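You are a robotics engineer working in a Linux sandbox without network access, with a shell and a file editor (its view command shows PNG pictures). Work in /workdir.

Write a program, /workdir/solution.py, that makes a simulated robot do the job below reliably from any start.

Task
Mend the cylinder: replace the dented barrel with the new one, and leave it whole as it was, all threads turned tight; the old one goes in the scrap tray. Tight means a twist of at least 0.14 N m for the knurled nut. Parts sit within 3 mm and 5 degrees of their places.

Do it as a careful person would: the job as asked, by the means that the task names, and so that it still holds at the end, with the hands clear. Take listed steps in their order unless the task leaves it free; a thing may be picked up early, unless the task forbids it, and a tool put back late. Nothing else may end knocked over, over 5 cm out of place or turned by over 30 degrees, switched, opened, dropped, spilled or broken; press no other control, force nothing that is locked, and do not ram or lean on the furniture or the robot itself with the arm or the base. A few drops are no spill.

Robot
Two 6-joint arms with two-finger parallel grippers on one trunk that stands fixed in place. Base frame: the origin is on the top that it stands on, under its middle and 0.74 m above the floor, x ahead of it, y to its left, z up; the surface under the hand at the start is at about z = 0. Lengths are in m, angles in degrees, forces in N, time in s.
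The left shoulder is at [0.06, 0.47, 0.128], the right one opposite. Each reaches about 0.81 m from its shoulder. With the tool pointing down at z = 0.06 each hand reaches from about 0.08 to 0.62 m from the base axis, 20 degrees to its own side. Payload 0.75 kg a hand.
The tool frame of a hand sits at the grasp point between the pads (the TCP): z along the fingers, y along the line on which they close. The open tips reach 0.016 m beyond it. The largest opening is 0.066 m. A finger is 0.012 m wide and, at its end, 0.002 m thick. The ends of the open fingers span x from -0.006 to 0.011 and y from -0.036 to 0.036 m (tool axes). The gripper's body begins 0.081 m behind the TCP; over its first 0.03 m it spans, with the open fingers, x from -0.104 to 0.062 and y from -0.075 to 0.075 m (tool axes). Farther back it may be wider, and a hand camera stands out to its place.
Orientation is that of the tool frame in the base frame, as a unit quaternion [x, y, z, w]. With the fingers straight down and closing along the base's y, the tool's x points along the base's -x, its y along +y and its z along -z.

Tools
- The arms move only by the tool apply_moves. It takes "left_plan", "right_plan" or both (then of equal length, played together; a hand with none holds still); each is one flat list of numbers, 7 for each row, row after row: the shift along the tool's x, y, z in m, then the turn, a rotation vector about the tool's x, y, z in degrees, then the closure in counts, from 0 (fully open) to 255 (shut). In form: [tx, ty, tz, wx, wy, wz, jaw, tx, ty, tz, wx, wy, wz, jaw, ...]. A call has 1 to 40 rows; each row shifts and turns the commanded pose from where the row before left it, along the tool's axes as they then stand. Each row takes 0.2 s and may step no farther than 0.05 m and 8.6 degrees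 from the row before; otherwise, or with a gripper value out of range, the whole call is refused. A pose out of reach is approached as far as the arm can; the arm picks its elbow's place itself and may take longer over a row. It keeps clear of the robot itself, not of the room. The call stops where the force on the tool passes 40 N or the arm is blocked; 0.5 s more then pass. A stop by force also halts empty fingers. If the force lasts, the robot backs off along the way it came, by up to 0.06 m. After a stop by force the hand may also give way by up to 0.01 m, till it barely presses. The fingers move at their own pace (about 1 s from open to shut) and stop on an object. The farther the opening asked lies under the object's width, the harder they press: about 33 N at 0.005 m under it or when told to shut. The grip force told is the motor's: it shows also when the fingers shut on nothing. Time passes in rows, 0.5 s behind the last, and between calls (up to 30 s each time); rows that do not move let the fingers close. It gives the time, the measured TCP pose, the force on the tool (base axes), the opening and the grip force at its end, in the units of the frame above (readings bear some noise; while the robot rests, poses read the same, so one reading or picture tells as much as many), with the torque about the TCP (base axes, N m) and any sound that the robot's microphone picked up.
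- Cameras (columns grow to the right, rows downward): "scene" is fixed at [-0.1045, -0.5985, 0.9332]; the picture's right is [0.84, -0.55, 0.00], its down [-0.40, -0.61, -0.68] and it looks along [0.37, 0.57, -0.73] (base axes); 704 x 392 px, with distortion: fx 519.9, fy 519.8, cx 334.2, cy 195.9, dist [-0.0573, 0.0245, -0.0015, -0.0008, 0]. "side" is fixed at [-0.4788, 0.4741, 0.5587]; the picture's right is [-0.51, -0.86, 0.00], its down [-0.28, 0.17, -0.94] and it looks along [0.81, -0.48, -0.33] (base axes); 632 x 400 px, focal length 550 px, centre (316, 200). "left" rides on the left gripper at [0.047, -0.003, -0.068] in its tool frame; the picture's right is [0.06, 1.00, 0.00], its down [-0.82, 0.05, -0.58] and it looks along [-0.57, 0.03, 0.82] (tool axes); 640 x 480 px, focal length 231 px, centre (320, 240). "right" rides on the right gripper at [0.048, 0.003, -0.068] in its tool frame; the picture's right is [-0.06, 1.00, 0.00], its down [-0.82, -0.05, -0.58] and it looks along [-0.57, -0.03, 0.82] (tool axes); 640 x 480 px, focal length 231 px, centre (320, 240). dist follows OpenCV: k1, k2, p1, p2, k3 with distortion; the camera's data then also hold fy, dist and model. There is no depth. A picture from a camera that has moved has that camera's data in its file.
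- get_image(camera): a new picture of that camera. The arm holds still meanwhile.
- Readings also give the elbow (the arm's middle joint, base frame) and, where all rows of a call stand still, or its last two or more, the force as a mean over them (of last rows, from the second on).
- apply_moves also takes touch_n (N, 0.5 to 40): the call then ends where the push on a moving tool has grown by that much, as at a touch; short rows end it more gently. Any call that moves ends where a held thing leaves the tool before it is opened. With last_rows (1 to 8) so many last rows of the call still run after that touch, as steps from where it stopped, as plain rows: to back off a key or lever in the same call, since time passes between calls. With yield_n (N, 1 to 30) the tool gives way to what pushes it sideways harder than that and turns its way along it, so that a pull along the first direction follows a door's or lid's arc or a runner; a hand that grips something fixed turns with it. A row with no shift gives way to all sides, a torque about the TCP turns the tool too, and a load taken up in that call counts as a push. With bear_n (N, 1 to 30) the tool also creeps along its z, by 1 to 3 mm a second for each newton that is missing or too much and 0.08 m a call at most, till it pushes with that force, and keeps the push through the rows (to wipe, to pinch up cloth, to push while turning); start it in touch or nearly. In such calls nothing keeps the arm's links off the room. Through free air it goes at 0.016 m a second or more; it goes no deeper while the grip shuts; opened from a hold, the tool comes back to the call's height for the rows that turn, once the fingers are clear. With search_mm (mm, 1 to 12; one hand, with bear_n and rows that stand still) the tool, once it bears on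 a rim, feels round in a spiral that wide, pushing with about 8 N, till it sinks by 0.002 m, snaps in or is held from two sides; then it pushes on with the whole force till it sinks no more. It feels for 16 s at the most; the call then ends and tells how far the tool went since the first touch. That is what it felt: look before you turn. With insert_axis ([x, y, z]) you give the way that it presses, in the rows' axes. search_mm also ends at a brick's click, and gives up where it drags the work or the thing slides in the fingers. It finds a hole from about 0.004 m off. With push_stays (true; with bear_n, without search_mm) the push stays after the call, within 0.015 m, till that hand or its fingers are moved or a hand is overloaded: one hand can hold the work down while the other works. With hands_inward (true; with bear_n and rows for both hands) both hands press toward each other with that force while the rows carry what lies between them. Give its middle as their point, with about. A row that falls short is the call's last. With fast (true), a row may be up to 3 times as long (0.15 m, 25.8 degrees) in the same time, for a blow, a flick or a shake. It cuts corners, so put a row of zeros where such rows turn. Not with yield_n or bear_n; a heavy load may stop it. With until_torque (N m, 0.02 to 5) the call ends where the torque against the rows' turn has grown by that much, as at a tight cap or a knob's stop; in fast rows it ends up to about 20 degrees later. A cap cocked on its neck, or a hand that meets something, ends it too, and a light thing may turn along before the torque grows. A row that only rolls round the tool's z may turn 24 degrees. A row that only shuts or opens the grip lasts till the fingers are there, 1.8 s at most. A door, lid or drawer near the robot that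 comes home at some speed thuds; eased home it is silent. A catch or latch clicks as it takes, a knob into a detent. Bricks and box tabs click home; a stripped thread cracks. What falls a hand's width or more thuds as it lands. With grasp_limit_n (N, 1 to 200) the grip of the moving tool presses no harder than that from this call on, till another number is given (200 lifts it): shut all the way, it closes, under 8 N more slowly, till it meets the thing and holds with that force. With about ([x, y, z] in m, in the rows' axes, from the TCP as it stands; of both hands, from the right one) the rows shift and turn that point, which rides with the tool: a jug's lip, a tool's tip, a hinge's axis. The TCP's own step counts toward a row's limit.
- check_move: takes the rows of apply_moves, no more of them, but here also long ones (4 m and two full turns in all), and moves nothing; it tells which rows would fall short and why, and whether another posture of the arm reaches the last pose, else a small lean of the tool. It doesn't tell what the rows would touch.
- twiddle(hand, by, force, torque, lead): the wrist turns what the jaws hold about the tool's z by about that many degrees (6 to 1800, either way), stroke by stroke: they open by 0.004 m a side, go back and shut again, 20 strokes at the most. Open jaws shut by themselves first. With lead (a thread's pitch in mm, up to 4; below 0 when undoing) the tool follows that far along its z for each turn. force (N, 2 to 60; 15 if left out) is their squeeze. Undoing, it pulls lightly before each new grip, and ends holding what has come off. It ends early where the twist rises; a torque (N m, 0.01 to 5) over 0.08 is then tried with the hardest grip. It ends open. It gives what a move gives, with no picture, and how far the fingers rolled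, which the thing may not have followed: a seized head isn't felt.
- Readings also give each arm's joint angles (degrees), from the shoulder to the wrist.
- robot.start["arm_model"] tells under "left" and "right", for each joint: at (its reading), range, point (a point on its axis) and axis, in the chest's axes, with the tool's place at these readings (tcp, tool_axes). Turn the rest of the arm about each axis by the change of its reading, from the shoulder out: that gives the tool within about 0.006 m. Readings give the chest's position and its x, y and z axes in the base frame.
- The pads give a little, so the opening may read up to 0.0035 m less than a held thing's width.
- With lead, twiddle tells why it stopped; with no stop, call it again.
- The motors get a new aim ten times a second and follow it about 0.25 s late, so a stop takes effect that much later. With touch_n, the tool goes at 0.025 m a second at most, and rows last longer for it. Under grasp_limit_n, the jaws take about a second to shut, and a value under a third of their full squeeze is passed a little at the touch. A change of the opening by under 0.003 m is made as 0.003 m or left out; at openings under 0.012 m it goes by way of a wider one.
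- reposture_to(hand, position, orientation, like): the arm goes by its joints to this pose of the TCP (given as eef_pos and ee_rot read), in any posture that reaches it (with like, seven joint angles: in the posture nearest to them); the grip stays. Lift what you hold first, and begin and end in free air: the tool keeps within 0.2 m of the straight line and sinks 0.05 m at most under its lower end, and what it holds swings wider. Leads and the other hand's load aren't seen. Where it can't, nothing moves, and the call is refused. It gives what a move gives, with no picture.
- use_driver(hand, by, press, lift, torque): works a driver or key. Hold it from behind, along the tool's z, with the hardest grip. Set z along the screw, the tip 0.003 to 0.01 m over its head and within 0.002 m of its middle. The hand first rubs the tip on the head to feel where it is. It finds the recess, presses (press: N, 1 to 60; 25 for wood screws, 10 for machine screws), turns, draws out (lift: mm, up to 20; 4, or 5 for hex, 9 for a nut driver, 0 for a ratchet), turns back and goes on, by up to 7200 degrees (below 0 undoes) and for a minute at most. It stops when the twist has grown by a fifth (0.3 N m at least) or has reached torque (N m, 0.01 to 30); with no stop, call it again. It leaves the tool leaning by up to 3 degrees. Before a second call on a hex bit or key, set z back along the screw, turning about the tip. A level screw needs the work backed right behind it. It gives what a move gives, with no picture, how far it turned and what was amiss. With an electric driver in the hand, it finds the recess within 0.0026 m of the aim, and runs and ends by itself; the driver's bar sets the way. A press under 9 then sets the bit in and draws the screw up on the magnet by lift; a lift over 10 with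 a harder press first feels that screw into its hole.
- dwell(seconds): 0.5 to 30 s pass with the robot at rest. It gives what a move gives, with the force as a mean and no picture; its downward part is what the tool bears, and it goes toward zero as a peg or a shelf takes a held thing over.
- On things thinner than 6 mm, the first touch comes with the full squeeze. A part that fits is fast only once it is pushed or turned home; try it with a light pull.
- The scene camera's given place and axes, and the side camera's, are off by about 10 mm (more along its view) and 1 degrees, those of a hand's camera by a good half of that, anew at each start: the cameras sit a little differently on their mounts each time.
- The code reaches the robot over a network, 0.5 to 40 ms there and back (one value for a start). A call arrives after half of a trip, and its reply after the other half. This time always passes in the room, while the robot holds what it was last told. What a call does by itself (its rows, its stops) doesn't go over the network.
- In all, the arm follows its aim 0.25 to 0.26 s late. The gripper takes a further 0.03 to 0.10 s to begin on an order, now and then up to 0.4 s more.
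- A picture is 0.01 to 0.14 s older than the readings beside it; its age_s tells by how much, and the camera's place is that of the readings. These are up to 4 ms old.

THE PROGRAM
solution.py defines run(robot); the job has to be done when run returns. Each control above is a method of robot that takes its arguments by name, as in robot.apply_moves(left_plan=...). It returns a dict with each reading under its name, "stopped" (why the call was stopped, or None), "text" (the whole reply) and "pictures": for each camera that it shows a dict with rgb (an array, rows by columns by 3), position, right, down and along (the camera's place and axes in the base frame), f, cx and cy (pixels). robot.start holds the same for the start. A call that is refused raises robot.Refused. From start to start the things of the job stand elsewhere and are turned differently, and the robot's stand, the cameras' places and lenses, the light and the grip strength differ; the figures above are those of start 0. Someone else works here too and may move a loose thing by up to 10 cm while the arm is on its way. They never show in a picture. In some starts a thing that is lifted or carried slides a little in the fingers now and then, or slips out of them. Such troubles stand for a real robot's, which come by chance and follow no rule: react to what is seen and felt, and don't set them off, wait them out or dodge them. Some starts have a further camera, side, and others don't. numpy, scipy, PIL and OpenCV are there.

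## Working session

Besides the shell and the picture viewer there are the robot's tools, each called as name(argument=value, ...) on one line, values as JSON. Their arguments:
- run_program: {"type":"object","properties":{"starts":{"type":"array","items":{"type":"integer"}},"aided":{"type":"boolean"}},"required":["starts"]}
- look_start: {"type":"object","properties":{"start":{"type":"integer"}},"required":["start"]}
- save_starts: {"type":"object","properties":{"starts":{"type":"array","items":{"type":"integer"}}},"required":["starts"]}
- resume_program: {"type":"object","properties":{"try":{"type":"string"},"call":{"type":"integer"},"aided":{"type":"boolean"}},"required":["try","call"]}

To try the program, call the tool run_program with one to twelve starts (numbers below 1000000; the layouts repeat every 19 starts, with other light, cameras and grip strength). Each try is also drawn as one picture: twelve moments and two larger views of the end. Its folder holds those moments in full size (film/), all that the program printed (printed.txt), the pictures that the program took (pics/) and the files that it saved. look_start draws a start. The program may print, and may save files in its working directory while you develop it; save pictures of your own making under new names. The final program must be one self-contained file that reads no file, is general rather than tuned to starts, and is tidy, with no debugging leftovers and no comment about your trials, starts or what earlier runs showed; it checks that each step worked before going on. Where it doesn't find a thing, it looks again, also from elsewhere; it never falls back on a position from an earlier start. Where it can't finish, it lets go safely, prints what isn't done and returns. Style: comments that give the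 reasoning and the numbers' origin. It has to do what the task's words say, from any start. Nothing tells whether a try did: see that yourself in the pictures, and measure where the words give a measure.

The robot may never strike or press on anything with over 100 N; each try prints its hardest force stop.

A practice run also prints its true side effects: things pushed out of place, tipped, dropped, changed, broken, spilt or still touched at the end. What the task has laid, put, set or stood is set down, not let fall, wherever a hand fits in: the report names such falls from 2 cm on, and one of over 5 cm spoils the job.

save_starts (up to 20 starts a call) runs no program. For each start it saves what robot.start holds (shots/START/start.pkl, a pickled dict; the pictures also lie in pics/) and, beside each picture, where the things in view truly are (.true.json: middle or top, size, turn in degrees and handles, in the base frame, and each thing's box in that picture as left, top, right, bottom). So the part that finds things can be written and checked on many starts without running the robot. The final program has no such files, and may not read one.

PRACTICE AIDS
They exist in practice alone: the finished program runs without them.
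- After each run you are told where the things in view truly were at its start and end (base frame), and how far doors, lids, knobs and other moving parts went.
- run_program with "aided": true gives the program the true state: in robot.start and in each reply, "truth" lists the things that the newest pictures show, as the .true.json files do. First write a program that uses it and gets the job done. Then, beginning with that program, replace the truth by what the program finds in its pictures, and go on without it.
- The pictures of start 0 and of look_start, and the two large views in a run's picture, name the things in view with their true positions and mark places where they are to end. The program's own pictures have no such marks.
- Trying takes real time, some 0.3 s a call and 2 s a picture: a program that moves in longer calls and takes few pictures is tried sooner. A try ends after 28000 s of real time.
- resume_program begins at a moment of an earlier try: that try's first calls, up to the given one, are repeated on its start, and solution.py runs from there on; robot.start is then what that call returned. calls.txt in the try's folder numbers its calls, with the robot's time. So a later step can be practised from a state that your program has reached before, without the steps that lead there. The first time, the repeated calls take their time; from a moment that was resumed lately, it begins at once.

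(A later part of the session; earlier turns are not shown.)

```bash
cd /workdir; cat src/p7*.py
```

```text
# ---------------------------------------------------------------- the job

ASIDE, SCRAP, SEAT = "to one side", "into the scrap tray", "onto the cylinder"
# Where each hand looks over its half of the bench from: x, y to its own side, and its turn. HIGH clears the leaflet.
LOOKOUTS, PARKING, HIGH = [(0.21, 0.07, 0), (0.19, 0.15, 150), (0.14, 0.24, -20), (0.28, 0.3, -45), (0.3, 0.14, 0)], (0.3, 0.47, 0), 0.32
SWING = 168                           # a stroke goes this far either way, of the wrist's 175 degrees
STROKE = 2 * SWING / 360 * MM         # how far one stroke moves a nut
HOVER = 4 * MM                        # how far over its guide a part is lined up
TIGHT = 0.14                          # N m, as asked; one reading of it scatters by 0.025
IDLE = 0.08                           # N m: what the wrist's friction reads while it turns a loose nut


def upright(x, y, z, yaw):
    return shift(x, y, z) @ spin(yaw) @ FLIP


class Job:
    def __init__(self, robot):
        self.hands = [Hand(robot, name) for name in ("right", "left")]   # the hand last used comes first
        self.bench, self.placed, self.parked = None, set(), set()
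        self.steps, self.begun = [], False

    # -- getting about

    def fly_over(self, hand, T):
        """Up and across, each as a move of its own, so that the trailing arm cuts no corner."""
        tools = Planner(self.bench).route(hand, T)
        rise = tools[0][2, 3] - hand.tool[2, 3]
        if rise > 4 * MM:
            # A tilted hand may have to give up some of its tilt on the way up, so its reach is not checked.
            hand.go_through([shift(z=z) @ hand.tool for z in np.linspace(0, rise, 1 + math.ceil(rise / 0.025))[1:]])
        # Only up here is there always room to set the fingers for the next grasp.
        if not hand.part and hand.jaw != hand.ajar:
            hand.set_jaw(hand.ajar)
        hand.go_through(tools[1:])
        return tools[-1][2, 3] - T[2, 3]

    def travel(self, hand, T):
        if abs(self.fly_over(hand, T)) > 4 * MM:
            hand.go(T)

    def go_high(self, hand, x, y, yaw):
        T = hand.base @ upright(x, y * hand.side, HIGH, yaw * hand.side)
        if hand.tool[2, 3] > HIGH - 0.025 or self.bench is None:
            hand.go(T, 0.035)
        else:
            self.travel(hand, T)

    def park(self, hand):
        if hand not in self.parked:
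            self.go_high(hand, *PARKING)
            self.parked.add(hand)

    def use(self, hand):
        """Only one hand is over the work at a time."""
        self.hands.sort(key=lambda other: other is not hand)
        self.park(self.hands[1])
        self.parked.discard(hand)

    # -- looking

    def look(self, hand):
        """A new view. It also brings up to date where the hand is, and how a held part sits in the fingers."""
        pic = hand.picture()
        if hand.part:
            self.check_hold(hand, pic)
        if hand in self.placed:
            hand.locate(pic, self.bench.landmarks(), View(hand, pic).hiding)
        else:
            self.place_hand(hand, pic)
        return View(hand, pic)

    def place_hand(self, hand, pic):
        """Tie a hand to the cylinder for the first time. The first hand to see it fixes where it stands on the map."""
        score, seen = recognise(View(hand, pic))
        if score < 0.68:
            return
        if self.bench is None:
            self.bench = Bench(shift(*move(seen, [0, 0, NUT_SEAT * MM])[:2]) @ spin(heading(seen)))
        if abs(wrap(heading(seen) - heading(self.bench.stand))) > 90:
            seen = seen @ spin(180)
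        hand.correct(pic, self.bench.landmarks(), [], seen @ inv(self.bench.stand))
        self.placed.add(hand)

    def check_hold(self, hand, pic):
        """A held part can slide along the pads and pitch between them, but hardly move in any other way."""
        part = hand.part
        if not hand.grips:
            raise Trouble(f"the {part.name} has slipped out of the fingers")
        spread = spread_of([2, 0.5, 2], [0.5, 2, 0.5])
        best = fit_thing(pic, hand.mount, part.shape, hand.hold, spread, pivot=np.eye(4))
        if best[0] < 0.85:
            slides = np.arange(-12, 12.1, 1.2) * MM
            holds = grid_of(slides, [0], slides, [0], np.arange(-20, 21, 2), [0]) @ hand.hold
            points, ways = visible_edges(pic, inv(hand.hold) @ hand.mount, [(part.shape, np.eye(4))])
            for hold in holds[np.argsort(-scan(pic, hand.mount, points[::2], ways[::2], holds, 2))[:3]]:
                score, hold = fit_thing(pic, hand.mount, part.shape, hold, spread, pivot=np.eye(4))
                best = max(best, (score - 0.03, hold), key=first)
        hand.hold_score = best[0]  #dev
        if best[0] > 0.55:
            hand.hold = best[1]

    def survey(self, hands):
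        """Views from all lookouts of these hands; the trays and the map are brought up to date."""
        views = []
        for hand in list(hands):
            self.use(hand)
            own = []
            for lookout in 2 * LOOKOUTS:
                if len(own) < len(LOOKOUTS):
                    self.go_high(hand, *lookout)
                    view = self.look(hand)
                    own += [view] * (hand in self.placed)
            if not own:
                raise Trouble(f"the {hand.name} camera does not find the cylinder")
            views += own
        self.bench.origin = twist(np.mean([untwist(hand.base) for hand in self.placed], axis=0))
        self.bench.scrap_tray.find(views)
        self.bench.parts_tray.find(views)
        self.bench.note(views)
        return views

    def confirm(self, part, view):
        """Make sure that a part shows where it was last seen; a nut may also be higher or lower on its thread."""
        guesses = [(T, 0) for T in [part.pose] + self.bench.seats(part, part.play)] if part.mounted else [(part.pose, 12)]
        score, T = max((self.bench.sight(view, part, *guess) for guess in guesses), key=first)
        part.score = score  #dev
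        # An empty place scores 0.2 or so; a find that the fingers have not borne out yet has to do better than a known one.
        if score < (0.6 if part.sought else 0.45):
            raise Missing(part, view)
        part.seen_at(T)

    def hunt(self, part, views=()):
        """Find a part that is not where it was: with the hand at work and, unless that leaves no doubt, also with the other."""
        views = list(views)
        for hand, needed in zip(list(self.hands), (SURE, LIKELY)):
            views += self.survey([hand])
            T = self.bench.search(views, part, needed)
            if T is not None:
                part.seen_at(T)
                part.sought.append(part.middle)
                return self.inspect(part)
        part.laid = None
        raise Trouble(f"the {part.name} is nowhere to be seen")

    def inspect(self, part):
        """Only a close look tells for sure where a part is and which way up."""
        ways = self.takings(part)
        if ways:
            hand, turn, grasp = ways[0][1:]
            self.hover(hand, part, turn, grasp)
        else:
            hand, _, tools = Planner(self.bench, part).rolling(self.hands)
            self.use(hand)
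            hand.grasp = None
            self.fly_over(hand, tools[0])
        view = self.look(hand)
        T = self.bench.search([view], part, 0.6, near=True)
        if T is None:
            raise Missing(part, view)
        part.seen_at(T)
        if ways:
            part.tried.pop()

    # -- taking and putting

    def takings(self, part):
        return Planner(self.bench, part).takings(self.hands, part.pose, part.mounted)

    def hover(self, hand, part, turn, grasp):
        """Go to where the part would be lifted to. Returns that height over the grasp, and the one at which the fingers just clear it."""
        self.use(hand)
        tool = part.pose @ spin(turn) @ grasp.pose
        hand.grasp, hand.axis, part.turn = grasp, tool[:3, 2], turn
        part.tried.append(tool[:3, 0])
        over = part.span(part.pose)[1] - tool[2, 3] + TIP + 7 * MM
        height = max(part.way_out(part.pose, part.mounted), over)
        self.travel(hand, shift(z=height) @ tool)
        return height, over

    def reach_for(self, hand, part, turn, grasp):
        """Bring the open fingers round a part, looking at it on the way down."""
        planned, inside = part.pose, spin(turn) @ grasp.pose
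        height, over = self.hover(hand, part, turn, grasp)
        while True:
            view = self.look(hand)
            self.confirm(part, view)
            off = norm(part.pose[:3, 3] - planned[:3, 3])
            if off > 15 * MM or off > 3 * MM and Planner(self.bench, part).costs(hand, part.pose, part.mounted, grasp)[turn // 3] == math.inf:
                raise Missing(part, view)
            if height < over + 10 * MM:
                break
            height = over
            hand.go(shift(z=height) @ part.pose @ inside, 0.012)
        hand.settle(shift(z=height) @ part.pose @ inside, 1.2 * MM, 4 * MM, 1.5)
        if hand.feel_to(part.pose @ inside, 6 * MM) > 4 * MM:
            raise Trouble(f"the fingers touched something on their way to the {part.name}")
        hand.settle(part.pose @ inside, 0.7 * MM)

    def draw(self, hand, part, start):
        """Grip a part. If it is on the rods, returns whether it follows a light pull."""
        hand.set_jaw(SHUT)
        if not hand.grips:
            raise Trouble(f"the fingers did not close on the {part.name}")
        return not part.mounted or hand.feel_to(shift(z=12 * MM) @ start, 4 * MM) < 6 * MM

    def take(self, hand, part, turn, grasp):
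        self.reach_for(hand, part, turn, grasp)
        inside, on_thread = spin(turn) @ grasp.pose, part.mounted and part.play
        # A nut that only rests on its rod can bind if it is turned back, so one that looks loose is pulled first.
        free = not (on_thread and part.rise < part.play - 1.5 * MM) and self.draw(hand, part, part.pose @ inside)
        if on_thread and not free:
            self.unscrew(hand, part)
            free = self.draw(hand, part, part.pose @ inside)
        if not free:
            raise Trouble(f"the {part.name} does not come off")
        hand.part, hand.hold, self.bench.lifted = part, inv(grasp.pose), part
        part.tried, part.sought = [], []
        hand.go(shift(z=part.way_out(part.pose, part.mounted)) @ part.pose @ inside, 0.006 if part.mounted else 0.012)
        self.look(hand)

    def goals(self, part, where, hands):
        if where == SEAT:
            return [part.seat]
        if where == SCRAP:
            return [self.bench.on_floor(part, self.bench.scrap_tray.pose)]
        # On the arm's own side of the cylinder, and far enough from it for the gripper's body to turn.
        towards = (hands[0].shoulder - self.bench.stand[:3, 3]) * [1, 1, 0]
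        return Planner(self.bench, part).spots(hands, self.bench.stand[:3, 3] + 0.17 * towards / norm(towards), 30, 0.02, part.play)

    def put(self, hand, where, stop=None):
        """Carry the held part to its place (or to a stop on the way there), lower it till it touches, and let go."""
        part, bench = hand.part, self.bench
        for _ in range(3):
            goals = stop or self.goals(part, where, [hand])
            # The hand makes up for a part's slide in the fingers, except in a quarter turn, which leaves it no room for that.
            grasp = hand.grasp if tip_of(part.pose) else Grasp(inv(hand.hold), hand.grasp.width, hand.grasp.opening)
            goal = Planner(bench, part).placing(hand, grasp, part.turn, goals)[1]
            if goal is None:
                break
            if tip_of(part.pose):
                goal = bench.on_floor(part, goal @ grasp.pose @ hand.hold)
            mounted = goals[0] is part.seat
            self.travel(hand, shift(z=part.way_out(goal, mounted)) @ goal @ inv(hand.hold))
            if self.still_there(hand, goal) and (self.fit_on(hand, goal) if mounted else self.set_down(hand, goal)):
                return self.let_go(hand)
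        raise Trouble(f"the {part.name} does not go {where}")

    def still_there(self, hand, goal):
        """Look, and if the goal is in a tray that has been moved, find that tray again."""
        view = self.look(hand)
        if all(tray.confirm(view) for tray in self.bench.trays() if tray.covers(goal)):
            return True
        self.survey([hand])
        return False

    def thread_on(self, hand, goal, level, within):
        """Line the held part up by eye just over a guide that ends at this level, and lower it 4 mm onto that."""
        crossing = shift(z=level - goal[2, 3]) @ goal
        hand.feel_to(shift(z=HOVER) @ crossing @ inv(hand.hold), 10 * MM)
        for _ in range(4):
            self.look(hand)
            before = hand.q
            if hand.settle(hand.raised(crossing @ inv(hand.hold), HOVER), within, 1.5 * MM, 1.0, hand.hold) and norm(hand.q - before) < 0.02:
                break
        middle = hand.middle
        for depth in (4.5 * MM, 6 * MM):
            hand.dip(hand.held[2, 3] - level + depth)
            if hand.held[2, 3] < level - 2.5 * MM:
                return True
        hand.middle = middle
        return False

    def fit_on(self, hand, goal):
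        """Each part has to find the rods' tips and, if it is a barrel, then the piston."""
        part = hand.part
        levels = [level * MM for level in (ROD_TOP, PISTON_TOP) if level * MM > goal[2, 3]]
        if not all(self.thread_on(hand, goal, level, (0.35 if part.play else 0.6) * MM) for level in levels):
            return False
        return part.play or hand.feel_to(shift(z=-1 * MM) @ goal @ inv(hand.hold), 5 * MM) < 3 * MM

    def set_down(self, hand, goal):
        hand.go(shift(z=15 * MM) @ goal @ inv(hand.hold), 0.006)
        if not self.still_there(hand, goal):
            return False
        hand.settle(shift(z=15 * MM) @ goal @ inv(hand.hold), 1.5 * MM, 4 * MM, 1.0, hand.hold)
        if hand.feel_to(shift(z=-1.5 * MM) @ goal @ inv(hand.hold), 2.5 * MM) < 6 * MM:
            return True
        # Something lies there that the map did not know of.
        self.bench.bare &= footprint(goal, 0, 0) > 0.02
        return False

    def let_go(self, hand):
        part = hand.part
        part.seen_at(hand.held @ spin(-part.turn))
        part.laid = tip_of(part.pose)
        hand.part = self.bench.lifted = None
        self.back_off(hand, part)

    def back_off(self, hand, part):
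        """Open the fingers, rise till they are over the part, and see how it stands."""
        hand.set_jaw(hand.ajar)
        hand.go(shift(z=part.span(part.pose)[1] - hand.tool[2, 3] + TIP + 10 * MM) @ hand.tool, 0.008)
        self.confirm(part, self.look(hand))

    def roll_out(self, part):
        """Feel for a lying part's back with the shut fingertips, and roll it away from what is in the hand's way."""
        hand, grasp, tools = Planner(self.bench, part).rolling(self.hands)
        self.use(hand)
        hand.grasp = grasp
        self.travel(hand, shift(z=0.06) @ tools[0])
        self.look(hand)
        hand.go(shift(z=12 * MM) @ tools[0], 0.008)
        hand.settle(shift(z=12 * MM) @ tools[0], 1.2 * MM, 4 * MM, 1.5)
        if hand.feel_to(shift(z=-2 * MM) @ tools[0], 2.5 * MM) < 8 * MM:
            hand.go_through(shift(z=hand.tool[2, 3] - tools[0, 2, 3] - 2 * MM) @ tools)
        hand.go(shift(z=0.04) @ hand.tool, 0.008)
        hand.grasp = None

    def arrived(self, part, where):
        if where == SEAT:
            return part.mounted and part.rise < part.play + 3 * MM
        if where == SCRAP:
            return self.bench.scrap_tray.covers(pose(part.middle), part.radius - 5 * MM) and part.span(part.pose)[0] < 10 * MM
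        return part.pose[2, 2] > 0.999 and part.span(part.pose)[0] < 10 * MM

    def bring(self, part, where):
        """Move a part, in several legs if need be."""
        for _ in range(6):
            if self.arrived(part, where):
                return
            ways = self.takings(part)
            if not ways:
                self.roll_out(part)
                self.hunt(part)
                continue
            goals = self.goals(part, where, self.hands[:1] if part.play else self.hands)
            hand, turn, grasp, leg = Planner(self.bench, part).transfer(self.hands, ways, goals)
            self.take(hand, part, turn, grasp)
            self.put(hand, where, None if leg is goals else leg)
        raise Trouble(f"the {part.name} does not stay where it is put")

    # -- the nuts

    def regrip(self, hand, nut, rise, roll):
        """Swing the opened fingers back round the nut, and centre them on it again."""
        hand.roll_to(roll, hand.ajar)
        axes = hand.tool[:3, :3]
        hand.settle(pose(move(nut.seat, (rise + nut.grip) * UP), rot(np.cross(axes[:, 2], hand.axis)) @ axes), 0.9 * MM, 2 * MM, 1.0)

    def unscrew(self, hand, nut):
        """Ends with the fingers as they came, and the nut resting loose on its rod. A turn too many does no harm."""
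        roll = hand.roll
        for rise in np.arange(nut.rise - 1.5 * MM if nut.rise > 2 * MM else 0, nut.play + 0.45 * MM, STROKE):
            self.regrip(hand, nut, min(rise + STROKE / 2, nut.play), SWING)
            hand.roll_to(-SWING, SHUT)
            nut.pose = nut.seat @ shift(z=min(rise + STROKE, nut.play))
        self.regrip(hand, nut, nut.play, roll)

    def screw_down(self, hand, nut):
        """Quick strokes while the nut is well off its seat, then slow ones, which a rise in torque ends in time."""
        for rise in min(nut.rise, nut.play) - STROKE * np.arange(10):
            self.regrip(hand, nut, max(rise - STROKE / 2, 0), -SWING)
            quick = rise > 1.8 * STROKE
            if hand.roll_to(SWING, SHUT, 23.9 if quick else 9, until_torque=0.12 if quick else 0.08):
                # The stop has left the arm's aim in doubt, and a grip that is off centre would pull sideways.
                hand.set_jaw(hand.ajar)
                hand.anchor()
                self.regrip(hand, nut, max(rise - STROKE / 2, 0), -20)
                if self.tighten(hand, nut):
                    return
        raise Trouble(f"{nut.name} does not come tight")

    def tighten(self, hand, nut):
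        """Once the nut bears, each step of 3 degrees adds about 0.02 N m, so the thread gets little more than it needs."""
        hand.set_jaw(SHUT)
        twists, place = [0.0] * 8, hand.tool[:3, 3]
        # Pads that slip on the knurl walk off the nut.
        while hand.roll < SWING - 6 and hand.grips and norm(hand.tool[:3, 3] - place) < 3 * MM:
            hand.roll_to(hand.roll + (3 if np.mean(twists[-3:]) > 0.02 else 6), SHUT)
            twists.append(hand.torque - IDLE)
            nut.torques = twists[8:] + [norm(hand.tool[:3, 3] - place) * 100]  #dev
            # A weak grip slips a little sooner; a long run of readings then makes up for the smaller margin.
            if np.mean(twists[-3:]) > TIGHT + 0.045 or np.mean(twists[-8:]) > TIGHT + 0.015:
                return hand.grips
        return False

    def fasten(self, nut):
        self.bring(nut, SEAT)
        ways = self.takings(nut)
        if not ways:
            raise Trouble(f"no hand reaches {nut.name}")
        hand, turn, grasp = ways[0][1:]
        self.reach_for(hand, nut, turn, grasp)
        self.screw_down(hand, nut)
        nut.pose = nut.seat
        self.back_off(hand, nut)
        if not nut.seated:
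            self.inspect(nut)
        if not nut.seated:
            self.bring(nut, ASIDE)
            raise Trouble(f"{nut.name} jammed before it was down")

    # -- the whole

    def recover(self):
        """Set down what the hand still holds, or else draw the fingers up out of the work."""
        hand = self.hands[0]
        if hand.part and hand.grips:
            try:
                return self.put(hand, ASIDE, [hand.part.pose] if tip_of(hand.part.pose) else None)
            except Trouble:
                if hand.part and hand.grips:
                    raise
        lost, hand.part, self.bench.lifted = hand.part, None, None
        hand.set_jaw(hand.ajar)
        if hand.tool[2, 3] < 0.21:
            hand.go(shift(z=0.02) @ hand.tool, 0.008)
        if lost:
            lost.pose, lost.mounted, lost.laid = None, False, None
            # A barrel may have landed on either end, so the old one's red band is no longer to be relied on.
            lost.shape = NEW_BARREL if lost.tube else lost.shape

    def persist(self, part, where):
        """Try a step till it works, finding the part anew after each mishap."""
        views = [] if part.pose is None else None
        for _ in range(8):
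            try:
                if views is not None:
                    self.recover()
                    self.hunt(part, views)
                return self.fasten(part) if part.play and where == SEAT else self.bring(part, where)
            except MISHAPS as trouble:
                print(f"{trouble}; looking again")
                views = getattr(trouble, "views", [])
        raise Trouble(f"gave up on the {part.name}")

    def get_bearings(self):
        for hand in self.hands:
            hand.picture()
            hand.anchor()
        for _ in range(2):
            views = self.survey(self.hands)
            T = self.bench.search(views, self.bench.new, LIKELY, tips=[0])
            if T is not None and self.bench.scrap_tray.pose is not None:
                self.bench.new.seen_at(T)
                self.hands.sort(key=lambda hand: norm(hand.shoulder - self.bench.stand[:3, 3]))
                return
        raise Trouble("the new barrel or the scrap tray is nowhere to be seen")

    def review(self):
        """Of all that the job has moved, only the dented barrel is still loose, so it may have been moved since."""
        old = self.bench.old
        hand = min(self.hands, key=lambda hand: norm(hand.shoulder - old.middle))
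        score, T = max((self.bench.sight(view, old, old.pose, 12) for view in self.survey([hand])), key=first)
        old.pose = T if score > 0.6 else None
        self.persist(old, SCRAP)

    def mend(self):
        if self.bench is None:  #dev
            self.begin()  #dev
        while self.steps:
            self.persist(*self.steps[0])
            self.steps.pop(0)
        self.review()
        for hand in self.hands:
            self.park(hand)

    def begin(self):
        self.get_bearings()
        bench = self.bench
        self.steps = [(part, ASIDE) for part in bench.nuts + [bench.cover]] + [(bench.old, SCRAP)]
        self.steps += [(part, SEAT) for part in [bench.new, bench.cover] + bench.nuts]
        self.begun = True

    def give_up(self):
        """Leave the hands empty and clear of the work. A part that can be taken nowhere is lowered where it is."""
        if self.bench is None:
            return
        hand = self.hands[0]
        with suppress(*MISHAPS):
            self.recover()
        if hand.part:
            with suppress(*MISHAPS):
                hand.feel_to(shift(z=-hand.part.span(hand.held)[0]) @ hand.tool, 3.5 * MM)
            with suppress(*MISHAPS):
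                self.let_go(hand)
        for hand in self.hands:
            with suppress(*MISHAPS):
                self.park(hand)


def run(robot):
    job = Job(robot)
    try:
        job.begin()
        job.mend()
        print("The new barrel is in, all four nuts are tight, and the dented barrel is in the scrap tray.")
    except MISHAPS as trouble:
        job.give_up()
        left = "; ".join(f"{part.name} {where}" for part, where in job.steps)
        print(f"Cannot finish: {trouble}. Not done: {left or ('the last check' if job.begun else 'all of the job')}.")
```

```bash
cd /workdir; cat src/p3*.py
```

```text
# ---------------------------------------------------------------- one arm

OPEN, SHUT, WIDEST = 0, 255, 66 * MM
TIP = 16 * MM                                             # the fingertips lie this far beyond the TCP
FLIP = pose(axes=np.diag([-1.0, 1.0, -1.0]))              # fingers down, camera on the robot's side
SLACK = np.radians([0.13, 1.05, 0.42, 0.1, 0.27, 0.17])  # half the dead band of each joint, from step tests
SAG = np.radians([0.5, 2.0, 1.2, 0.6, 0.8, 0.6])         # the most that gravity and chance shift those bands
LOCAL_ERROR = spread_of(0.7, 0.15)                        # what joint offsets leave unexplained
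WAIST = math.radians(76.5)                                # check_move: at 77 degrees the arm meets the trunk


class Trouble(Exception):
    """A step did not work out."""


class Missing(Trouble):
    """A part does not show where it should."""

    def __init__(self, part, view):
        super().__init__(f"the {part.name} is not where it was")
        self.views = [view]


MISHAPS = (Trouble, ValueError)   # a picture that shows too little can leave a fit without a solution


class Hand:
    """An arm with its camera. Poses are the hand's true ones, as far as the pictures have shown them.

    The motors' readings are off by a shifted base, an offset in each joint and a small rest that changes from
    place to place; a Kalman filter learns all three from pictures of the cylinder.
    """

    def __init__(self, robot, name):
        self.robot, self.name = robot, name
        start = robot.start
        model = start["arm_model"][name]
        chest = pose(start["chest position"], np.array(start["chest axes"]).T)
        self.live = [k for k, (low, high) in enumerate(model["range"]) if high > low]
        self.limits = np.radians(np.array(model["range"])[self.live])
        self.limits[0, 1] = WAIST
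        self.rest = np.radians(np.array(model["at"])[self.live])
        self.axes = np.array(model["axis"])[self.live] @ chest[:3, :3].T
        self.axes /= np.linalg.norm(self.axes, axis=1, keepdims=True)
        self.pivots = move(chest, np.array(model["point"])[self.live])
        self.rest_pose = chest @ pose(model["tcp"], Rotation.from_matrix(np.array(model["tool_axes"]).T).as_matrix())
        self.arm_length = norm(self.pivots[2] - self.pivots[1]) + norm(self.pivots[4] - self.pivots[2])
        self.hand_length = norm(self.rest_pose[:3, 3] - self.pivots[4])
        self.side = np.sign(self.pivots[1, 1])
        self.sense = np.sign(self.axes[5] @ self.rest_pose[:3, 2])
        self.given_mount = inv(self.rest_pose) @ Picture(start["pictures"][name]).given
        self.mount = self.wood = self.softness = None
        self.part = self.hold = self.grasp = None            # what it holds, that part's pose in it, and how it took it
        self.axis = -UP                                      # the way that the fingers point while they turn a nut
        self.errors = np.zeros(18)
        self.doubt = linalg.block_diag(spread_of([25, 25, 6], [0.3, 0.3, 3]), np.eye(6) * math.radians(2.5) ** 2, LOCAL_ERROR)
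        self.q, self.jaw, self.reply = self.rest.copy(), OPEN, start
        self.gap = start[name + "_finger_gap"]
        self.aim, self.middle = self.rest.copy(), np.zeros(6)

    # -- kinematics

    def forward(self, q):
        """The pose that the motors would read, and its Jacobian."""
        T, J = np.eye(4), np.zeros((6, 6))
        for k in range(6):
            J[:3, k], J[3:, k] = move(T, self.pivots[k]), T[:3, :3] @ self.axes[k]
            R = rot(self.axes[k] * (q[k] - self.rest[k]))
            T = T @ pose(self.pivots[k] - R @ self.pivots[k], R)
        T = T @ self.rest_pose
        J[:3] = np.cross(J[3:].T, T[:3, 3] - J[:3].T).T
        return T, J

    def inverse(self, T, q, limits):
        """Joint angles near q for a pose, and by how much they miss it (m; a degree counts as 0.5 mm)."""
        q, weight = q.copy(), np.array([1, 1, 1, 0.03, 0.03, 0.03])
        for _ in range(40):
            F, J = self.forward(q)
            miss = weight * np.r_[T[:3, 3] - F[:3, 3], rotvec(T[:3, :3] @ F[:3, :3].T)]
            J = J * weight[:, None]
            # A joint that is at its end and would go farther is left out.
            for _ in range(2):
                step = np.linalg.solve(J.T @ J + 1e-7 * np.eye(6), J.T @ miss)
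                J[:, np.where(step > 0, q >= limits[:, 1], q <= limits[:, 0])] = 0
            q = np.clip(q + step * min(1.0, 0.4 / max(abs(step).max(), 1e-9)), *limits.T)
            if abs(step).max() < 1e-5:
                break
        return q, norm(miss)

    def tool_at(self, q, errors):
        return twist(errors[:6]) @ self.forward(q + errors[6:12])[0] @ twist(errors[12:])

    @property
    def tool(self):
        return self.tool_at(self.q, self.errors)

    @property
    def base(self):
        """The robot's base frame on the map."""
        return shift(*self.errors[:2]) @ spin(math.degrees(self.errors[5]))

    @property
    def shoulder(self):
        return move(self.base, self.pivots[1])

    @property
    def camera(self):
        return self.tool @ self.mount

    @property
    def held(self):
        return self.tool @ self.hold

    def joints_for(self, T, near):
        e = self.errors
        q, miss = self.inverse(inv(twist(e[:6])) @ T @ inv(twist(e[12:])), near + e[6:12], self.limits + e[6:12, None])
        return q - e[6:12], miss

    def waist_for(self, wrists):
        """What the first joint reads with the wrist at these places, taken from the shoulder."""
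        x, y = np.moveaxis(wrists[..., :2] @ self.base[:2, :2], -1, 0)
        return np.arctan2(-self.side * y, x) - self.errors[6]

    def slope(self):
        """How the tool's pose, in its own axes, changes with each of the 18 errors."""
        back = inv(self.tool)
        return np.array([untwist(back @ self.tool_at(self.q, self.errors + d)) for d in 1e-5 * np.eye(18)]).T / 1e-5

    # -- readings

    def read(self, reply):
        """Take the joint angles from a reply, refined by its TCP position, which has more digits."""
        self.reply, self.gap = reply, reply[self.name + "_finger_gap"]
        q = np.radians(np.array(reply[self.name + "_joint angles"])[self.live])
        F, J = self.forward(q)
        turn = Rotation.from_quat(reply[self.name + "_ee_rot"]).as_matrix()
        weight = 1 / np.array([0.12 * MM] * 3 + [0.0008] * 3)
        miss = np.r_[reply[self.name + "_eef_pos"] - F[:3, 3], rotvec(turn @ F[:3, :3].T)]
        q = q + np.linalg.lstsq(np.r_[J * weight[:, None], np.eye(6) / 0.0007], np.r_[miss * weight, np.zeros(6)], rcond=None)[0]
        # The local error fades with the way travelled (over about 0.1 m), and every move adds a little doubt about it.
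        keep = math.exp(-norm((q - self.q) * [4, 4, 4, 2, 2, 0.7]))
        fade = np.r_[np.ones(12), np.full(6, keep)]
        self.errors, self.doubt = self.errors * fade, self.doubt * np.outer(fade, fade)
        self.doubt[12:, 12:] += (1.03 - keep ** 2) * LOCAL_ERROR
        self.q = q

    def picture(self):
        """A new picture, in which the fingers are marked as hiding what lies behind them."""
        pic = Picture(self.robot.get_image(camera=self.name)["pictures"][self.name])
        if self.mount is None:
            self.mount, self.wood = self.find_mount(pic), wood_tint(pic)
            self.softness = self.find_softness(pic)
        pic.sharpen(self.softness)
        mask = np.zeros(pic.free.shape, np.uint8)
        for side in (-1, 1):
            outline = (FINGER_OUTLINE + [0, self.gap / 2, 0]) * [1, side, 1]
            cv2.fillPoly(mask, [np.rint(pic.project(move(inv(self.mount), outline))).astype(np.int32)], 1)
        pic.free = cv2.dilate(mask, np.ones((7, 7), np.uint8)) == 0
        return pic

    def find_mount(self, pic):
        """Where the camera truly sits on the hand, from the dark outline of the open fingers."""
        fingers, back = finger_shape(self.gap), inv(self.given_mount)
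        points, ways = fingers.points[::2], fingers.ways[::2]
        flesh = np.outer(np.sign(points[:, 1]), [0, self.gap / 2 + 8 * MM, 0]) + [4 * MM, 0, -5 * MM]
        pixels, inward = in_picture(pic, self.given_mount, points, ways)
        inward *= np.sign((inward * (pic.project(move(back, flesh)) - pixels)).sum(1, keepdims=True))
        grey = cv2.GaussianBlur(np.log(pic.image.mean(2) + 20), (0, 0), 1.5)
        best = np.zeros(3)
        for span, step in ((18, 2), (2.8, 0.7)):
            axis = np.arange(-span, span + 1e-9, step) * MM
            grid = best + np.stack(np.meshgrid(axis, axis, axis), -1).reshape(-1, 3)
            pixels = pic.project(move(back, points - grid[:, None]))
            dark, light = [ndimage.map_coordinates(grey, np.moveaxis(pixels + d * inward, -1, 0)[::-1], order=0, mode="nearest")
                           for d in (2.5 * step, -2.5 * step)]
            best = grid[np.clip(light - dark, -0.5, 0.5).sum(1).argmax()]
        camera = pose(best) @ self.given_mount
        M, _ = fit_pose(lambda M: (move(M, fingers.points), fingers.ways @ M[:3, :3].T), pic, camera, camera,
                        spread_of(4, 1), [4, 3, 3, 2, 2, 1.5, 1, 1, 0.8, 0.8])
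        if support(pic, camera, [(fingers, M)])[0] < 0.6:
            raise Trouble(f"the {self.name} camera does not show the fingers clearly")
        return inv(M) @ camera

    def find_softness(self, pic):
        """How much sharpening brings this camera's edges to the contrast of a crisp one's, which are 0.75 pixels wide."""
        fingers = finger_shape(self.gap)
        slopes = pic.contrast(*in_picture(pic, self.mount, fingers.points, fingers.ways), 5)[1]
        width = np.median(0.5 * slopes.sum(1) / slopes.max(1)) / math.sqrt(2 * math.pi)
        return float(np.clip(3 * (width - 0.75), 0, 2))

    def locate(self, pic, things, hiding=()):
        """Correct the hand's pose from a picture of things that stand fixed. Returns whether they were recognised."""
        tool, camera, slope = self.tool, self.camera, self.slope()
        dice, best = np.random.default_rng(0), (0.0, None)
        for attempt in range(6):
            wide = slope @ self.doubt @ slope.T + (spread_of(1.5, 0.4) if attempt else spread_of(0.2, 0.05))
            guess = tool @ twist(dice.multivariate_normal(np.zeros(6), wide) * (attempt > 1)) @ inv(tool)
            points, ways = visible_edges(pic, camera, moved(guess, things), hiding)
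            if len(points) < 80:
                continue
            # Three standard deviations of the picture's shift, for things 0.15 m away.
            reach = 3 * pic.f * math.sqrt(np.trace(wide[3:, 3:]) / 3 + np.trace(wide[:3, :3]) / 3 / 0.15 ** 2)
            if reach > 5:
                guess = best_shift(pic, camera, points, ways, min(round(reach), 40)) @ guess
            M, _ = fit_pose(lambda M: visible_edges(pic, camera, moved(M @ guess, things), hiding), pic, camera, tool,
                            4 * wide, [3, 3, 2, 2, 1.5, 1.5, 1, 1] if reach > 5 else [2, 1.5, 1.5, 1, 1])
            best = max(best, (support(pic, camera, moved(M @ guess, things), hiding)[0], M @ guess), key=first)
            if best[0] > 0.75:
                break
        self.score = best[0]  #dev
        if best[0] > 0.66:
            self.correct(pic, things, hiding, best[1])
        return best[0] > 0.66

    def correct(self, pic, things, hiding, motion):
        """The filter's update, for things that appear moved by about `motion` from their true places."""
        tool, camera, slope, before = self.tool, self.camera, self.slope(), self.errors
        M, noise = fit_pose(lambda M: visible_edges(pic, camera, moved(M @ motion, things), hiding), pic, camera, tool,
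                            spread_of(10, 3), [1, 0.8, 0.8])
        seen = inv(M @ motion) @ tool
        gain = self.doubt @ slope.T @ np.linalg.inv(slope @ self.doubt @ slope.T + noise + spread_of(0.05, 0.02))
        # Large corrections are not linear, so the update is repeated about its own result.
        for _ in range(3):
            self.errors = before + gain @ (untwist(inv(self.tool) @ seen) + slope @ (self.errors - before))
        self.doubt = self.doubt - gain @ slope @ self.doubt
        self.doubt = (self.doubt + self.doubt.T) / 2

    # -- moving

    def anchor(self):
        """Rows count from a commanded pose that is never told. This sets it outright, to where the arm rests."""
        self.aim = np.clip(self.q + self.middle, *self.limits.T)
        T, like = self.forward(self.aim)[0], np.zeros(7)
        like[self.live] = np.degrees(self.aim)
        try:
            self.read(self.robot.reposture_to(hand=self.name, position=T[:3, 3].tolist(), like=like.tolist(),
                                              orientation=Rotation.from_matrix(T[:3, :3]).as_quat().tolist()))
        except self.robot.Refused as refusal:
            raise Trouble(f"the {self.name} arm is stuck: {refusal}") from refusal

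    def call(self, rows, aim, **options):
        """Play rows that end at this aim. Returns whether a rise in torque ended them; any other stop is trouble."""
        try:
            reply = self.robot.apply_moves(**{self.name + "_plan": [float(x) for row in rows for x in row]}, **options)
        except self.robot.Refused as refusal:
            raise Trouble(f"a move was refused: {refusal}") from refusal
        self.read(reply)
        stopped = reply["stopped"]
        self.aim = self.q.copy() if stopped else aim
        if stopped and "torque grew" in stopped:
            return True
        if stopped or "out of reach" in reply["text"]:
            self.anchor()
            raise Trouble(stopped or f"the {self.name} arm fell short")
        return False

    def follow(self, path):
        """Go through these joint angles, one row each, leading every joint by its dead band.

        A joint that is to stay is aimed near the middle of its band, as it would creep at the edge.
        """
        aims, q, travel = [self.aim], self.q, np.zeros(6)
        lead = 0.3 * np.clip(self.aim - q - self.middle, -SLACK, SLACK)
        for goal in path:
            step = goal - q
            lead = np.where(abs(step) > 3e-4, np.sign(step) * SLACK, lead)
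            travel = np.where(step * travel >= 0, travel + step, step)
            q, aim = goal, np.clip(goal + self.middle + lead, self.limits[:, 0] + 0.003, self.limits[:, 1] + 0.002)
            d = untwist(inv(self.forward(aims[-1])[0]) @ self.forward(aim)[0])
            count = math.ceil(max(norm(d[:3]) / 0.04, norm(d[3:]) / math.radians(8), 1e-6))
            aims += list(np.linspace(aims[-1], aim, count + 1)[1:])
        for begin in range(0, len(aims) - 1, 39):
            part = aims[begin:begin + 40]
            poses = [self.forward(aim)[0] for aim in part]
            steps = [untwist(inv(a) @ b) for a, b in zip(poses, poses[1:])] + [np.zeros(6)]
            self.call([[*d[:3], *np.degrees(d[3:]), self.jaw] for d in steps], part[-1])
        # What a driven joint falls short by is partly chance and partly the band's middle, which moves with gravity.
        self.middle = self.middle + np.select([abs(travel) > 0.03, abs(travel) > 3e-4], [0.7, 0.35]) * (q - self.q)
        lag = self.aim - self.q
        self.middle = np.clip(np.clip(self.middle, lag - 1.1 * SLACK - 0.002, lag + 1.1 * SLACK + 0.002), -SAG, SAG)

    def line_to(self, T, step):
        """Poses along the straight line from here to T, where a turn about the fingers goes the way the wrist allows."""
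        # Near half a turn of the wrist, the guess may lie at the wrong end of its range.
        for sign in (1, -1):
            last, miss = self.joints_for(T, self.guess_joints(T) * [1, 1, 1, 1, 1, sign])
            if miss < 3 * MM:
                break
        else:
            raise Trouble(f"the {self.name} hand cannot reach {np.round(T[:3, 3], 3)}")
        here, turn = self.tool[:3, 3], abs(last - self.q)
        count = 1 + math.ceil(max(norm(T[:3, 3] - here) / step, (turn[0] + turn[5]) / math.radians(7), turn[3:5].sum() / math.radians(5), 1e-6))
        tools = np.array([self.tool_at(q, self.errors) for q in np.linspace(self.q, last, count)])
        tools[:, :3, 3] = np.linspace(here, T[:3, 3], count)
        return tools

    def guess_joints(self, T):
        """A first guess for the inverse kinematics: elbow up, waist towards T, wrist roll within its range."""
        q = np.radians([0, 5, 85, 0, 90, 0])
        for joint in (0, 5):
            F, J = self.forward(q)
            have, want = (F[:2, 3] - self.pivots[1, :2], T[:2, 3] - self.shoulder[:2]) if joint == 0 else (F[:2, 1], T[:2, 1])
            q[joint] = math.atan2(have[0] * want[1] - have[1] * want[0], have @ want) * np.sign(J[5, joint])
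        return q

    def go_through(self, tools):
        path = [self.q]
        for T in tools:
            path.append(self.joints_for(T, path[-1])[0])
        self.follow(path[1:])

    def go(self, T, step=0.025):
        self.go_through(self.line_to(T, step)[1:])

    def feel_to(self, T, stride):
        """Go straight up or down to T in short legs, and stop where something is in the way. Returns how far short that was.

        The arm is soft, so it falls short where it is blocked; in free air it does so by up to half a degree of the shoulder.
        Near the shoulder it is stiffer and the force tells sooner: friction changes that by under 10 N from leg to leg.
        """
        way = T[2, 3] - self.tool[2, 3]
        blocked = max(math.radians(0.7) * abs(self.forward(self.q)[1][2, 1]), 3.5 * MM)
        middle, pushes, pressing = self.middle, [], False

        def short():
            return (T[2, 3] - self.tool[2, 3]) * np.sign(way)

        for left in np.r_[np.linspace(abs(way), 0, 1 + math.ceil(abs(way) / stride))[1:], -1.5 * MM]:
            if left >= 0 or short() > 2 * MM:
                self.go(shift(z=-left * np.sign(way)) @ T, 0.004)
                pushes.append(-np.sign(way) * self.reply[self.name + "_force"][2])
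                pressing = pushes[-1] > min(pushes) + 10
                if short() - left > (1.2 * MM if pressing else blocked):
                    break
                if short() - left < 1.2 * MM and not pressing:
                    middle = self.middle
        way_left = max(short(), 0.0)
        if pressing or way_left > 1.2 * MM:
            # Take the push off, or the arm would spring forward as the fingers open.
            self.middle = middle
            self.follow([self.q])
        return way_left

    def raised(self, T, height):
        """The pose from which the shoulder alone lowers the hand by this much, to T."""
        q = self.joints_for(T, self.q)[0]
        q[1] += height / self.forward(q)[1][2, 1]
        return self.tool_at(q, self.errors)

    def dip(self, depth):
        """Lower the hand by the shoulder alone. All other joints stick, so it keeps to its line within 0.2 mm or so."""
        self.follow([self.q - np.eye(6)[1] * depth / self.forward(self.q)[1][2, 1]])

    def settle(self, T, within=0.5 * MM, along=1.5 * MM, degrees=0.8, point=np.eye(4), tries=12):
        """Trim the pose till `point` (a pose in the hand) is where T would bring it. Returns whether it got there.

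        Each move ends some tenths of a millimetre off by chance, and the more so the more the big joints take part.
        """
        allowed = np.r_[within, within, along, np.radians([degrees, degrees, degrees])]
        for attempt in range(tries + 1):
            def miss(q):
                return untwist(inv(T @ point) @ self.tool_at(q, self.errors) @ point) / allowed

            now = miss(self.q)
            if max(norm(now[:2]), abs(now[2]), norm(now[3:5]), abs(now[5])) < 1:
                return True
            slope = np.array([miss(self.q + d) - now for d in 1e-5 * np.eye(6)]).T / 1e-5
            for joints in ([0, 4], [0, 3, 4, 5], [0, 2, 3, 4, 5], [0, 1, 2, 3, 4, 5]):
                step = np.zeros(6)
                step[joints] = -np.linalg.lstsq(slope[:, joints], now, rcond=None)[0]
                if abs(now + slope @ step).max() < 0.6:
                    break
            if attempt < tries:
                self.follow([np.clip(self.q + step * min(1.0, 0.02 / abs(step).max()), *self.limits.T)])
        return False

    @property
    def grips(self):
        """The pads give, so the opening reads up to 3.5 mm short."""
        return self.jaw == SHUT and max(self.grasp.width - 4 * MM, 0.5 * MM) < self.gap < self.grasp.width + 2.5 * MM

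    @property
    def ajar(self):
        """The jaw's value that frees the part: 243 counts span the full opening."""
        return OPEN if self.grasp is None else float(243 * (1 - self.grasp.opening / WIDEST))

    def set_jaw(self, jaw):
        self.jaw = jaw
        self.call([[0] * 6 + [jaw]] * 2, self.aim)

    @property
    def roll(self):
        """The last joint's aim in degrees; it grows clockwise as seen from behind the hand, as when doing up a nut."""
        return self.sense * math.degrees(self.aim[5])

    def roll_to(self, roll, jaw, step=23.9, **options):
        """Set the fingers, then turn the last joint alone. Returns whether a rise in torque ended that."""
        turn = roll - self.roll
        count = max(1, min(37, math.ceil(abs(turn) / step)))
        rows = [[0] * 6 + [jaw]] * (jaw != self.jaw) + [[0] * 5 + [turn / count, jaw]] * count + [[0] * 6 + [jaw]] * 2
        self.jaw = jaw
        return self.call(rows, np.r_[self.aim[:5], self.sense * math.radians(roll)], **options)

    @property
    def torque(self):
        """The torque that the hand puts on what it holds, about the fingers' axis; positive when doing up."""
        return -float(self.forward(self.q)[0][:3, 2] @ self.reply[self.name + "_moment"])
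```

```bash
cd /workdir; cat src/p0*.py; cat t16.py; cat dev.py; ls runs/038_start77 | head -50
```

```text
import math
from contextlib import suppress

import cv2
import numpy as np
from scipy import linalg, ndimage
from scipy.spatial.transform import Rotation

MM = 0.001
UP = np.array([0.0, 0.0, 1.0])


# ---------------------------------------------------------------- poses

def rot(vec):
    return cv2.Rodrigues(np.asarray(vec, float))[0]


def rotvec(matrix):
    return Rotation.from_matrix(matrix).as_rotvec()


def pose(position=(0, 0, 0), axes=None):
    T = np.eye(4)
    T[:3, 3] = position
    if axes is not None:
        T[:3, :3] = axes
    return T


def spin(degrees):
    return pose(axes=rot(UP * math.radians(degrees)))


def shift(x=0.0, y=0.0, z=0.0):
    return pose((x, y, z))


def inv(T):
    return pose(-T[:3, :3].T @ T[:3, 3], T[:3, :3].T)


def move(T, points):
    return np.asarray(points, float) @ T[:3, :3].T + T[:3, 3]


def twist(d):
    """Six numbers (shift, rotation vector) as a pose."""
    return pose(d[:3], rot(d[3:]))


def untwist(T):
    return np.r_[T[:3, 3], rotvec(T[:3, :3])]


def wrap(degrees, period=360.0):
    return (degrees + period / 2) % period - period / 2


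def heading(T):
    return math.degrees(math.atan2(T[1, 0], T[0, 0]))


def lean(T):
    """Degrees between a pose's z axis and the vertical, either way up."""
    return math.degrees(math.acos(min(1.0, abs(T[2, 2]))))


def tip_of(T):
    """0 for a thing that stands upright, 90 for one on its side, 180 for one on its head."""
    return 0 if T[2, 2] > 0.95 else 180 if T[2, 2] < -0.95 else 90


def about(point, motions):
    """Turns about a point instead of the origin."""
    return pose(point) @ motions @ pose(-point)


def norm(v):
    return float(np.linalg.norm(v))


def first(pair):
    return pair[0]
from dh import *
def lying(p,x,y,axis):
    T=shift(x,y)@spin(axis)@tipped(90);return shift(z=-p.span(T)[0])@T
for run,x,y,ax in (('033_start70',.163,.104,124),('033_start75',.177,.086,83)):
    spy,job=pickle.load(open(f'runs/{run}/step6.pkl','rb'));migrate(job);b=job.bench;p=b.new
    p.pose=lying(p,x,y,ax);p.mounted=False
    print(run,'middle',p.middle,'in stand',move(inv(b.stand),p.middle))
    ways=Planner(b,p).takings(job.hands,p.pose,False)
    for cost,h,turn,g in ways[:6]:
        tool=p.pose@spin(turn)@g.pose;over=p.span(p.pose)[1]-tool[2,3]+TIP+7*MM;height=max(p.way_out(p.pose,False),over)
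        out=[]
        for z in (0,height):
            T=shift(z=z)@tool;q,m=h.joints_for(T,h.guess_joints(T));out.append((np.round(np.degrees(q)),round(m*1e3,1)))
        print(' %.1f'%cost,h.name,turn,round(g.tilt),out)
print(np.degrees(h.limits).T)
"""dev harness: logs every step of core.Job into log.txt, checkpoints before each step"""
from dh import *
import core,traceback,functools
LOG=None;ROB=None
def log(*a):
    print(ROB.n,'t%.0f'%(ROB.log[-1][3].get('t',0) if ROB.log and 't' in ROB.log[-1][3] else ROB.t),*a,file=LOG,flush=True)
def fmt(T): d=untwist(T);return '[%.1f %.1f %.1f|%.1f %.1f %.1f]'%(*(d[:3]*1e3),*np.degrees(d[3:]))
def xy(T): return '(%.3f %.3f %.4f %d)'%(*T[:3,3],heading(T)) if T[2,2]>.999 else '(%.3f %.3f %.4f axis %d TIP %d)'%(*T[:3,3],math.degrees(math.atan2(T[1,2],T[0,2])),math.degrees(math.acos(max(-1,T[2,2]))))
def hook(cls,name,before=None,after=None):
    f=getattr(cls,name)
    @functools.wraps(f)
    def g(s,*a,**k):
        c=before(s,*a,**k) if before else None
        r=f(s,*a,**k)
        if after: after(s,r,c,*a,**k)
        return r
    setattr(cls,name,g)
def short(a): return {k:v for k,v in a.items() if 'plan' not in k}
def setup(robot):
    global LOG,ROB
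    LOG=open('log.txt','w');ROB=robot;robot.t=0
    def call_after(s,r,c,rows,aim,**k):
        robot.t=s.reply['t']
        if r: log('  TWIST',s.name,k,'roll %.0f'%s.roll,'Mz %.2f'%s.torque)
        snd=[l for l in s.reply['text'].split('\n') if 'sound' in l or 'thud' in l or 'crack' in l or 'click' in l]
        if snd: log('  SOUND',snd)
    hook(Hand,'call',None,call_after)
    hook(Hand,'locate',lambda s,*a:s.tool,lambda s,r,c,*a:s.score and log('   locate',s.name,r,'%.2f'%s.score,fmt(inv(c)@s.tool)))
    hook(Hand,'settle',lambda s,*a,**k:robot.n,lambda s,r,c,T,*a,**k:(not r or robot.n-c>5) and log('   settle',r,robot.n-c,fmt(inv(T)@s.tool)))
    hook(Job,'check_hold',lambda s,h,p:h.hold,lambda s,r,c,h,p:log('   hold %.2f'%h.hold_score,fmt(h.hold@inv(c)),h.gap))
    hook(Missing,'__init__',lambda s,p,v:log('   confirm',p.name,False,'%.2f'%p.score))
    hook(Job,'confirm',lambda s,p,v:p.pose,lambda s,r,c,p,v:log('   confirm',p.name,True,'%.2f'%p.score,fmt(inv(c)@p.pose) if c is not None else '',p.mounted,'rise %.1f'%(p.rise*1e3) if p.mounted else xy(p.pose)))
    hook(Job,'take',lambda s,h,p,t,g:log(' TAKE',p.name,h.name,'turn',t,'tilt %.0f'%math.degrees(math.acos(min(1,-g.pose[2,2]))),'WALL' if g.by_wall else '',xy(p.pose)),lambda s,r,c,h,*a:log(' taken',h.gap,h.reply[h.name+'_gripper_force']))
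    hook(Job,'put',lambda s,h,w,stop=None:log(' PUT',h.part.name,w,'via' if stop else ''))
    hook(Job,'thread_on',lambda s,*a:robot.n,lambda s,r,c,h,T,l,w:log('  threaded',r,robot.n-c,fmt(inv(T)@h.held)))
    hook(Hand,'dip',lambda s,d:s.held,lambda s,r,c,d:log('   dip %.1f'%(d*1e3),'from %.1f'%(c[2,3]*1e3),np.round((s.held-c)[:3,3]*1e3,1)))
    hook(Hand,'feel_to',lambda s,*a:robot.n,lambda s,r,c,T,st:log('  felt %.1f'%(r*1e3),robot.n-c,'off',np.round((s.tool-T)[:3,3]*1e3,1)))
    robot.moves=[]
    hook(Hand,'follow',lambda s,p:(s.q,s.aim,s.middle),lambda s,r,c,p:robot.moves.append((robot.n,s.name,*c,np.array(p),s.q,s.aim,bool(s.part))))
    hook(Hand,'roll_to',None,lambda s,r,c,roll,jaw,step=23.9,**k:jaw==SHUT and abs(roll)==SWING and log('    stroke %d %.2f gap %.4f'%(s.roll,s.torque,s.gap)))
    hook(Job,'survey',lambda s,h:log(' SURVEY'),lambda s,r,c,h:log(' surveyed',[xy(t.pose) for t in s.bench.trays()],xy(s.bench.stand),xy(s.bench.origin)))
    hook(Bench,'search',None,lambda s,r,c,v,p,least,tips=None,near=False:log('  search',p.name,'near'*near,'%.2f'%s.score,r is not None and xy(r),'best raw %.2f'%max([c[0] for c in s.cands]+[0])))
    hook(Tray,'confirm',lambda s,v:s.pose,lambda s,r,c,v:log('   tray',s.colour,r,fmt(inv(c)@s.pose)))
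    hook(Job,'tighten',None,lambda s,r,c,h,n:log('  tighten',r,np.round(getattr(n,'torques',[]),2),h.gap,h.reply[h.name+'_gripper_force']))
    hook(Job,'roll_out',lambda s,p:log(' ROLL',p.name,xy(p.pose)))
    hook(Job,'recover',lambda s:log(' RECOVER',s.hands[0].gap))
    hook(Job,'place_hand',None,lambda s,r,c,h,p:log('   place',h.name,h in s.placed,'soft %.1f'%h.softness))
    robot.looks=[]
    def looked(s,v,c,h):
        b=s.bench
        if v is None: return
        robot.looks.append(dict(n=robot.n,hand=h.name,camera=v.camera,wood=v.wood,soft=h.softness,free=np.packbits(v.pic.free),placed=h in s.placed,
            held=h.part and (h.part.name,h.held),truth=robot.truth,origin=h.base,
            parts=b and [(p.pose,p.mounted) for p in b.parts],trays=b and [b.scrap_tray.pose,b.parts_tray.pose]))
    hook(Job,'look',None,looked)
    def step(s,p,w):
        k=12-len(s.steps);log('STEP',k,p.name,w)
        keep=robot.log;robot.log=[];pickle.dump((robot,s),open('step%d.pkl'%k,'wb'));robot.log=keep
    hook(Job,'persist',step)
    def pr(*a): log('SAY',*a);print(robot.n,*a)
    core.print=pr
def go(robot,resume=None,do=Job.mend):
    if resume: robot,job=load(resume,robot)
    else: robot=Spy(robot);job=Job(robot)
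    setup(robot)
    try: do(job);log('END')
    except Exception as e:
        log(traceback.format_exc());print('FAIL',robot.n,repr(e),traceback.format_exc().split('\n')[-5:-3])
    finally: pickle.dump(robot.log,open('calls.pkl','wb'));pickle.dump(robot.moves,open('moves.pkl','wb'));pickle.dump(robot.looks,open('looks.pkl','wb'))

def drops(plan):
    """inject slip-outs: plan = {(part name, n-th lift of it)}; the fingers open at the end of that lift"""
    counts={}
    look=Job.look;take=Job.take;armed=[False]
    def take2(s,h,p,t,g):
        counts[p.name]=counts.get(p.name,0)+1;armed[0]=(p.name,counts[p.name]) in plan
        try: return take(s,h,p,t,g)
        finally: armed[0]=False
    def look2(s,h):
        if armed[0] and h.part:
            armed[0]=False;log(' DROP',h.part.name,xy(h.held))
            h.set_jaw(float(243*(1-min(h.gap+.006,.066)/.066)));h.set_jaw(SHUT);h.set_jaw(SHUT)
        return look(s,h)
    Job.take=take2;Job.look=look2
def start_no():
    import re;return int(re.search(r'start(\d+)',os.getcwd()).group(1))

def verify(job):
    """turn each nut on in small steps and note at which torque it starts to follow"""
    for nut in job.bench.nuts:
        hand,turn,grasp=job.takings(nut)[0][1:]
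        job.reach_for(hand,nut,turn,grasp)
        job.regrip(hand,nut,0,-30);hand.roll_to(-20,hand.ajar,3)
        idle=[]
        for k in range(4): hand.roll_to(hand.roll+3,hand.ajar);idle.append(hand.torque)
        hand.set_jaw(SHUT);rows=[]
        def yaw():
            ROB.get_image(camera='scene')
            c=[t for t in ROB.truth if t['name']=='end cover'][0]['centre'];o=(nut.seat[:3,3]-job.bench.stand[:3,3])
            return min([t for t in ROB.truth if t['name']=='knurled nut'],key=lambda t:norm((np.array(t['centre'])-c-o)[:2]))['yaw']
        y0=yaw()
        for k in range(16):
            hand.roll_to(hand.roll+3,SHUT);tq=hand.torque;d=wrap(y0-yaw());rows.append('%.2f/%d'%(tq,d))
            if d>=4: break
        log('VERIFY',nut.name,'idle %.3f'%np.mean(idle),*rows)
        job.back_off(hand,nut)
def mend_verify(job):
    job.mend();log('MENDED');verify(job)
calls.pkl
calls.txt
film
film.png
log.txt
looks.pkl
moves.pkl
pics
printed.txt
solution.py
step0.pkl
step1.pkl
step10.pkl
step2.pkl
step3.pkl
step4.pkl
step5.pkl
step6.pkl
step7.pkl
step8.pkl
step9.pkl
```

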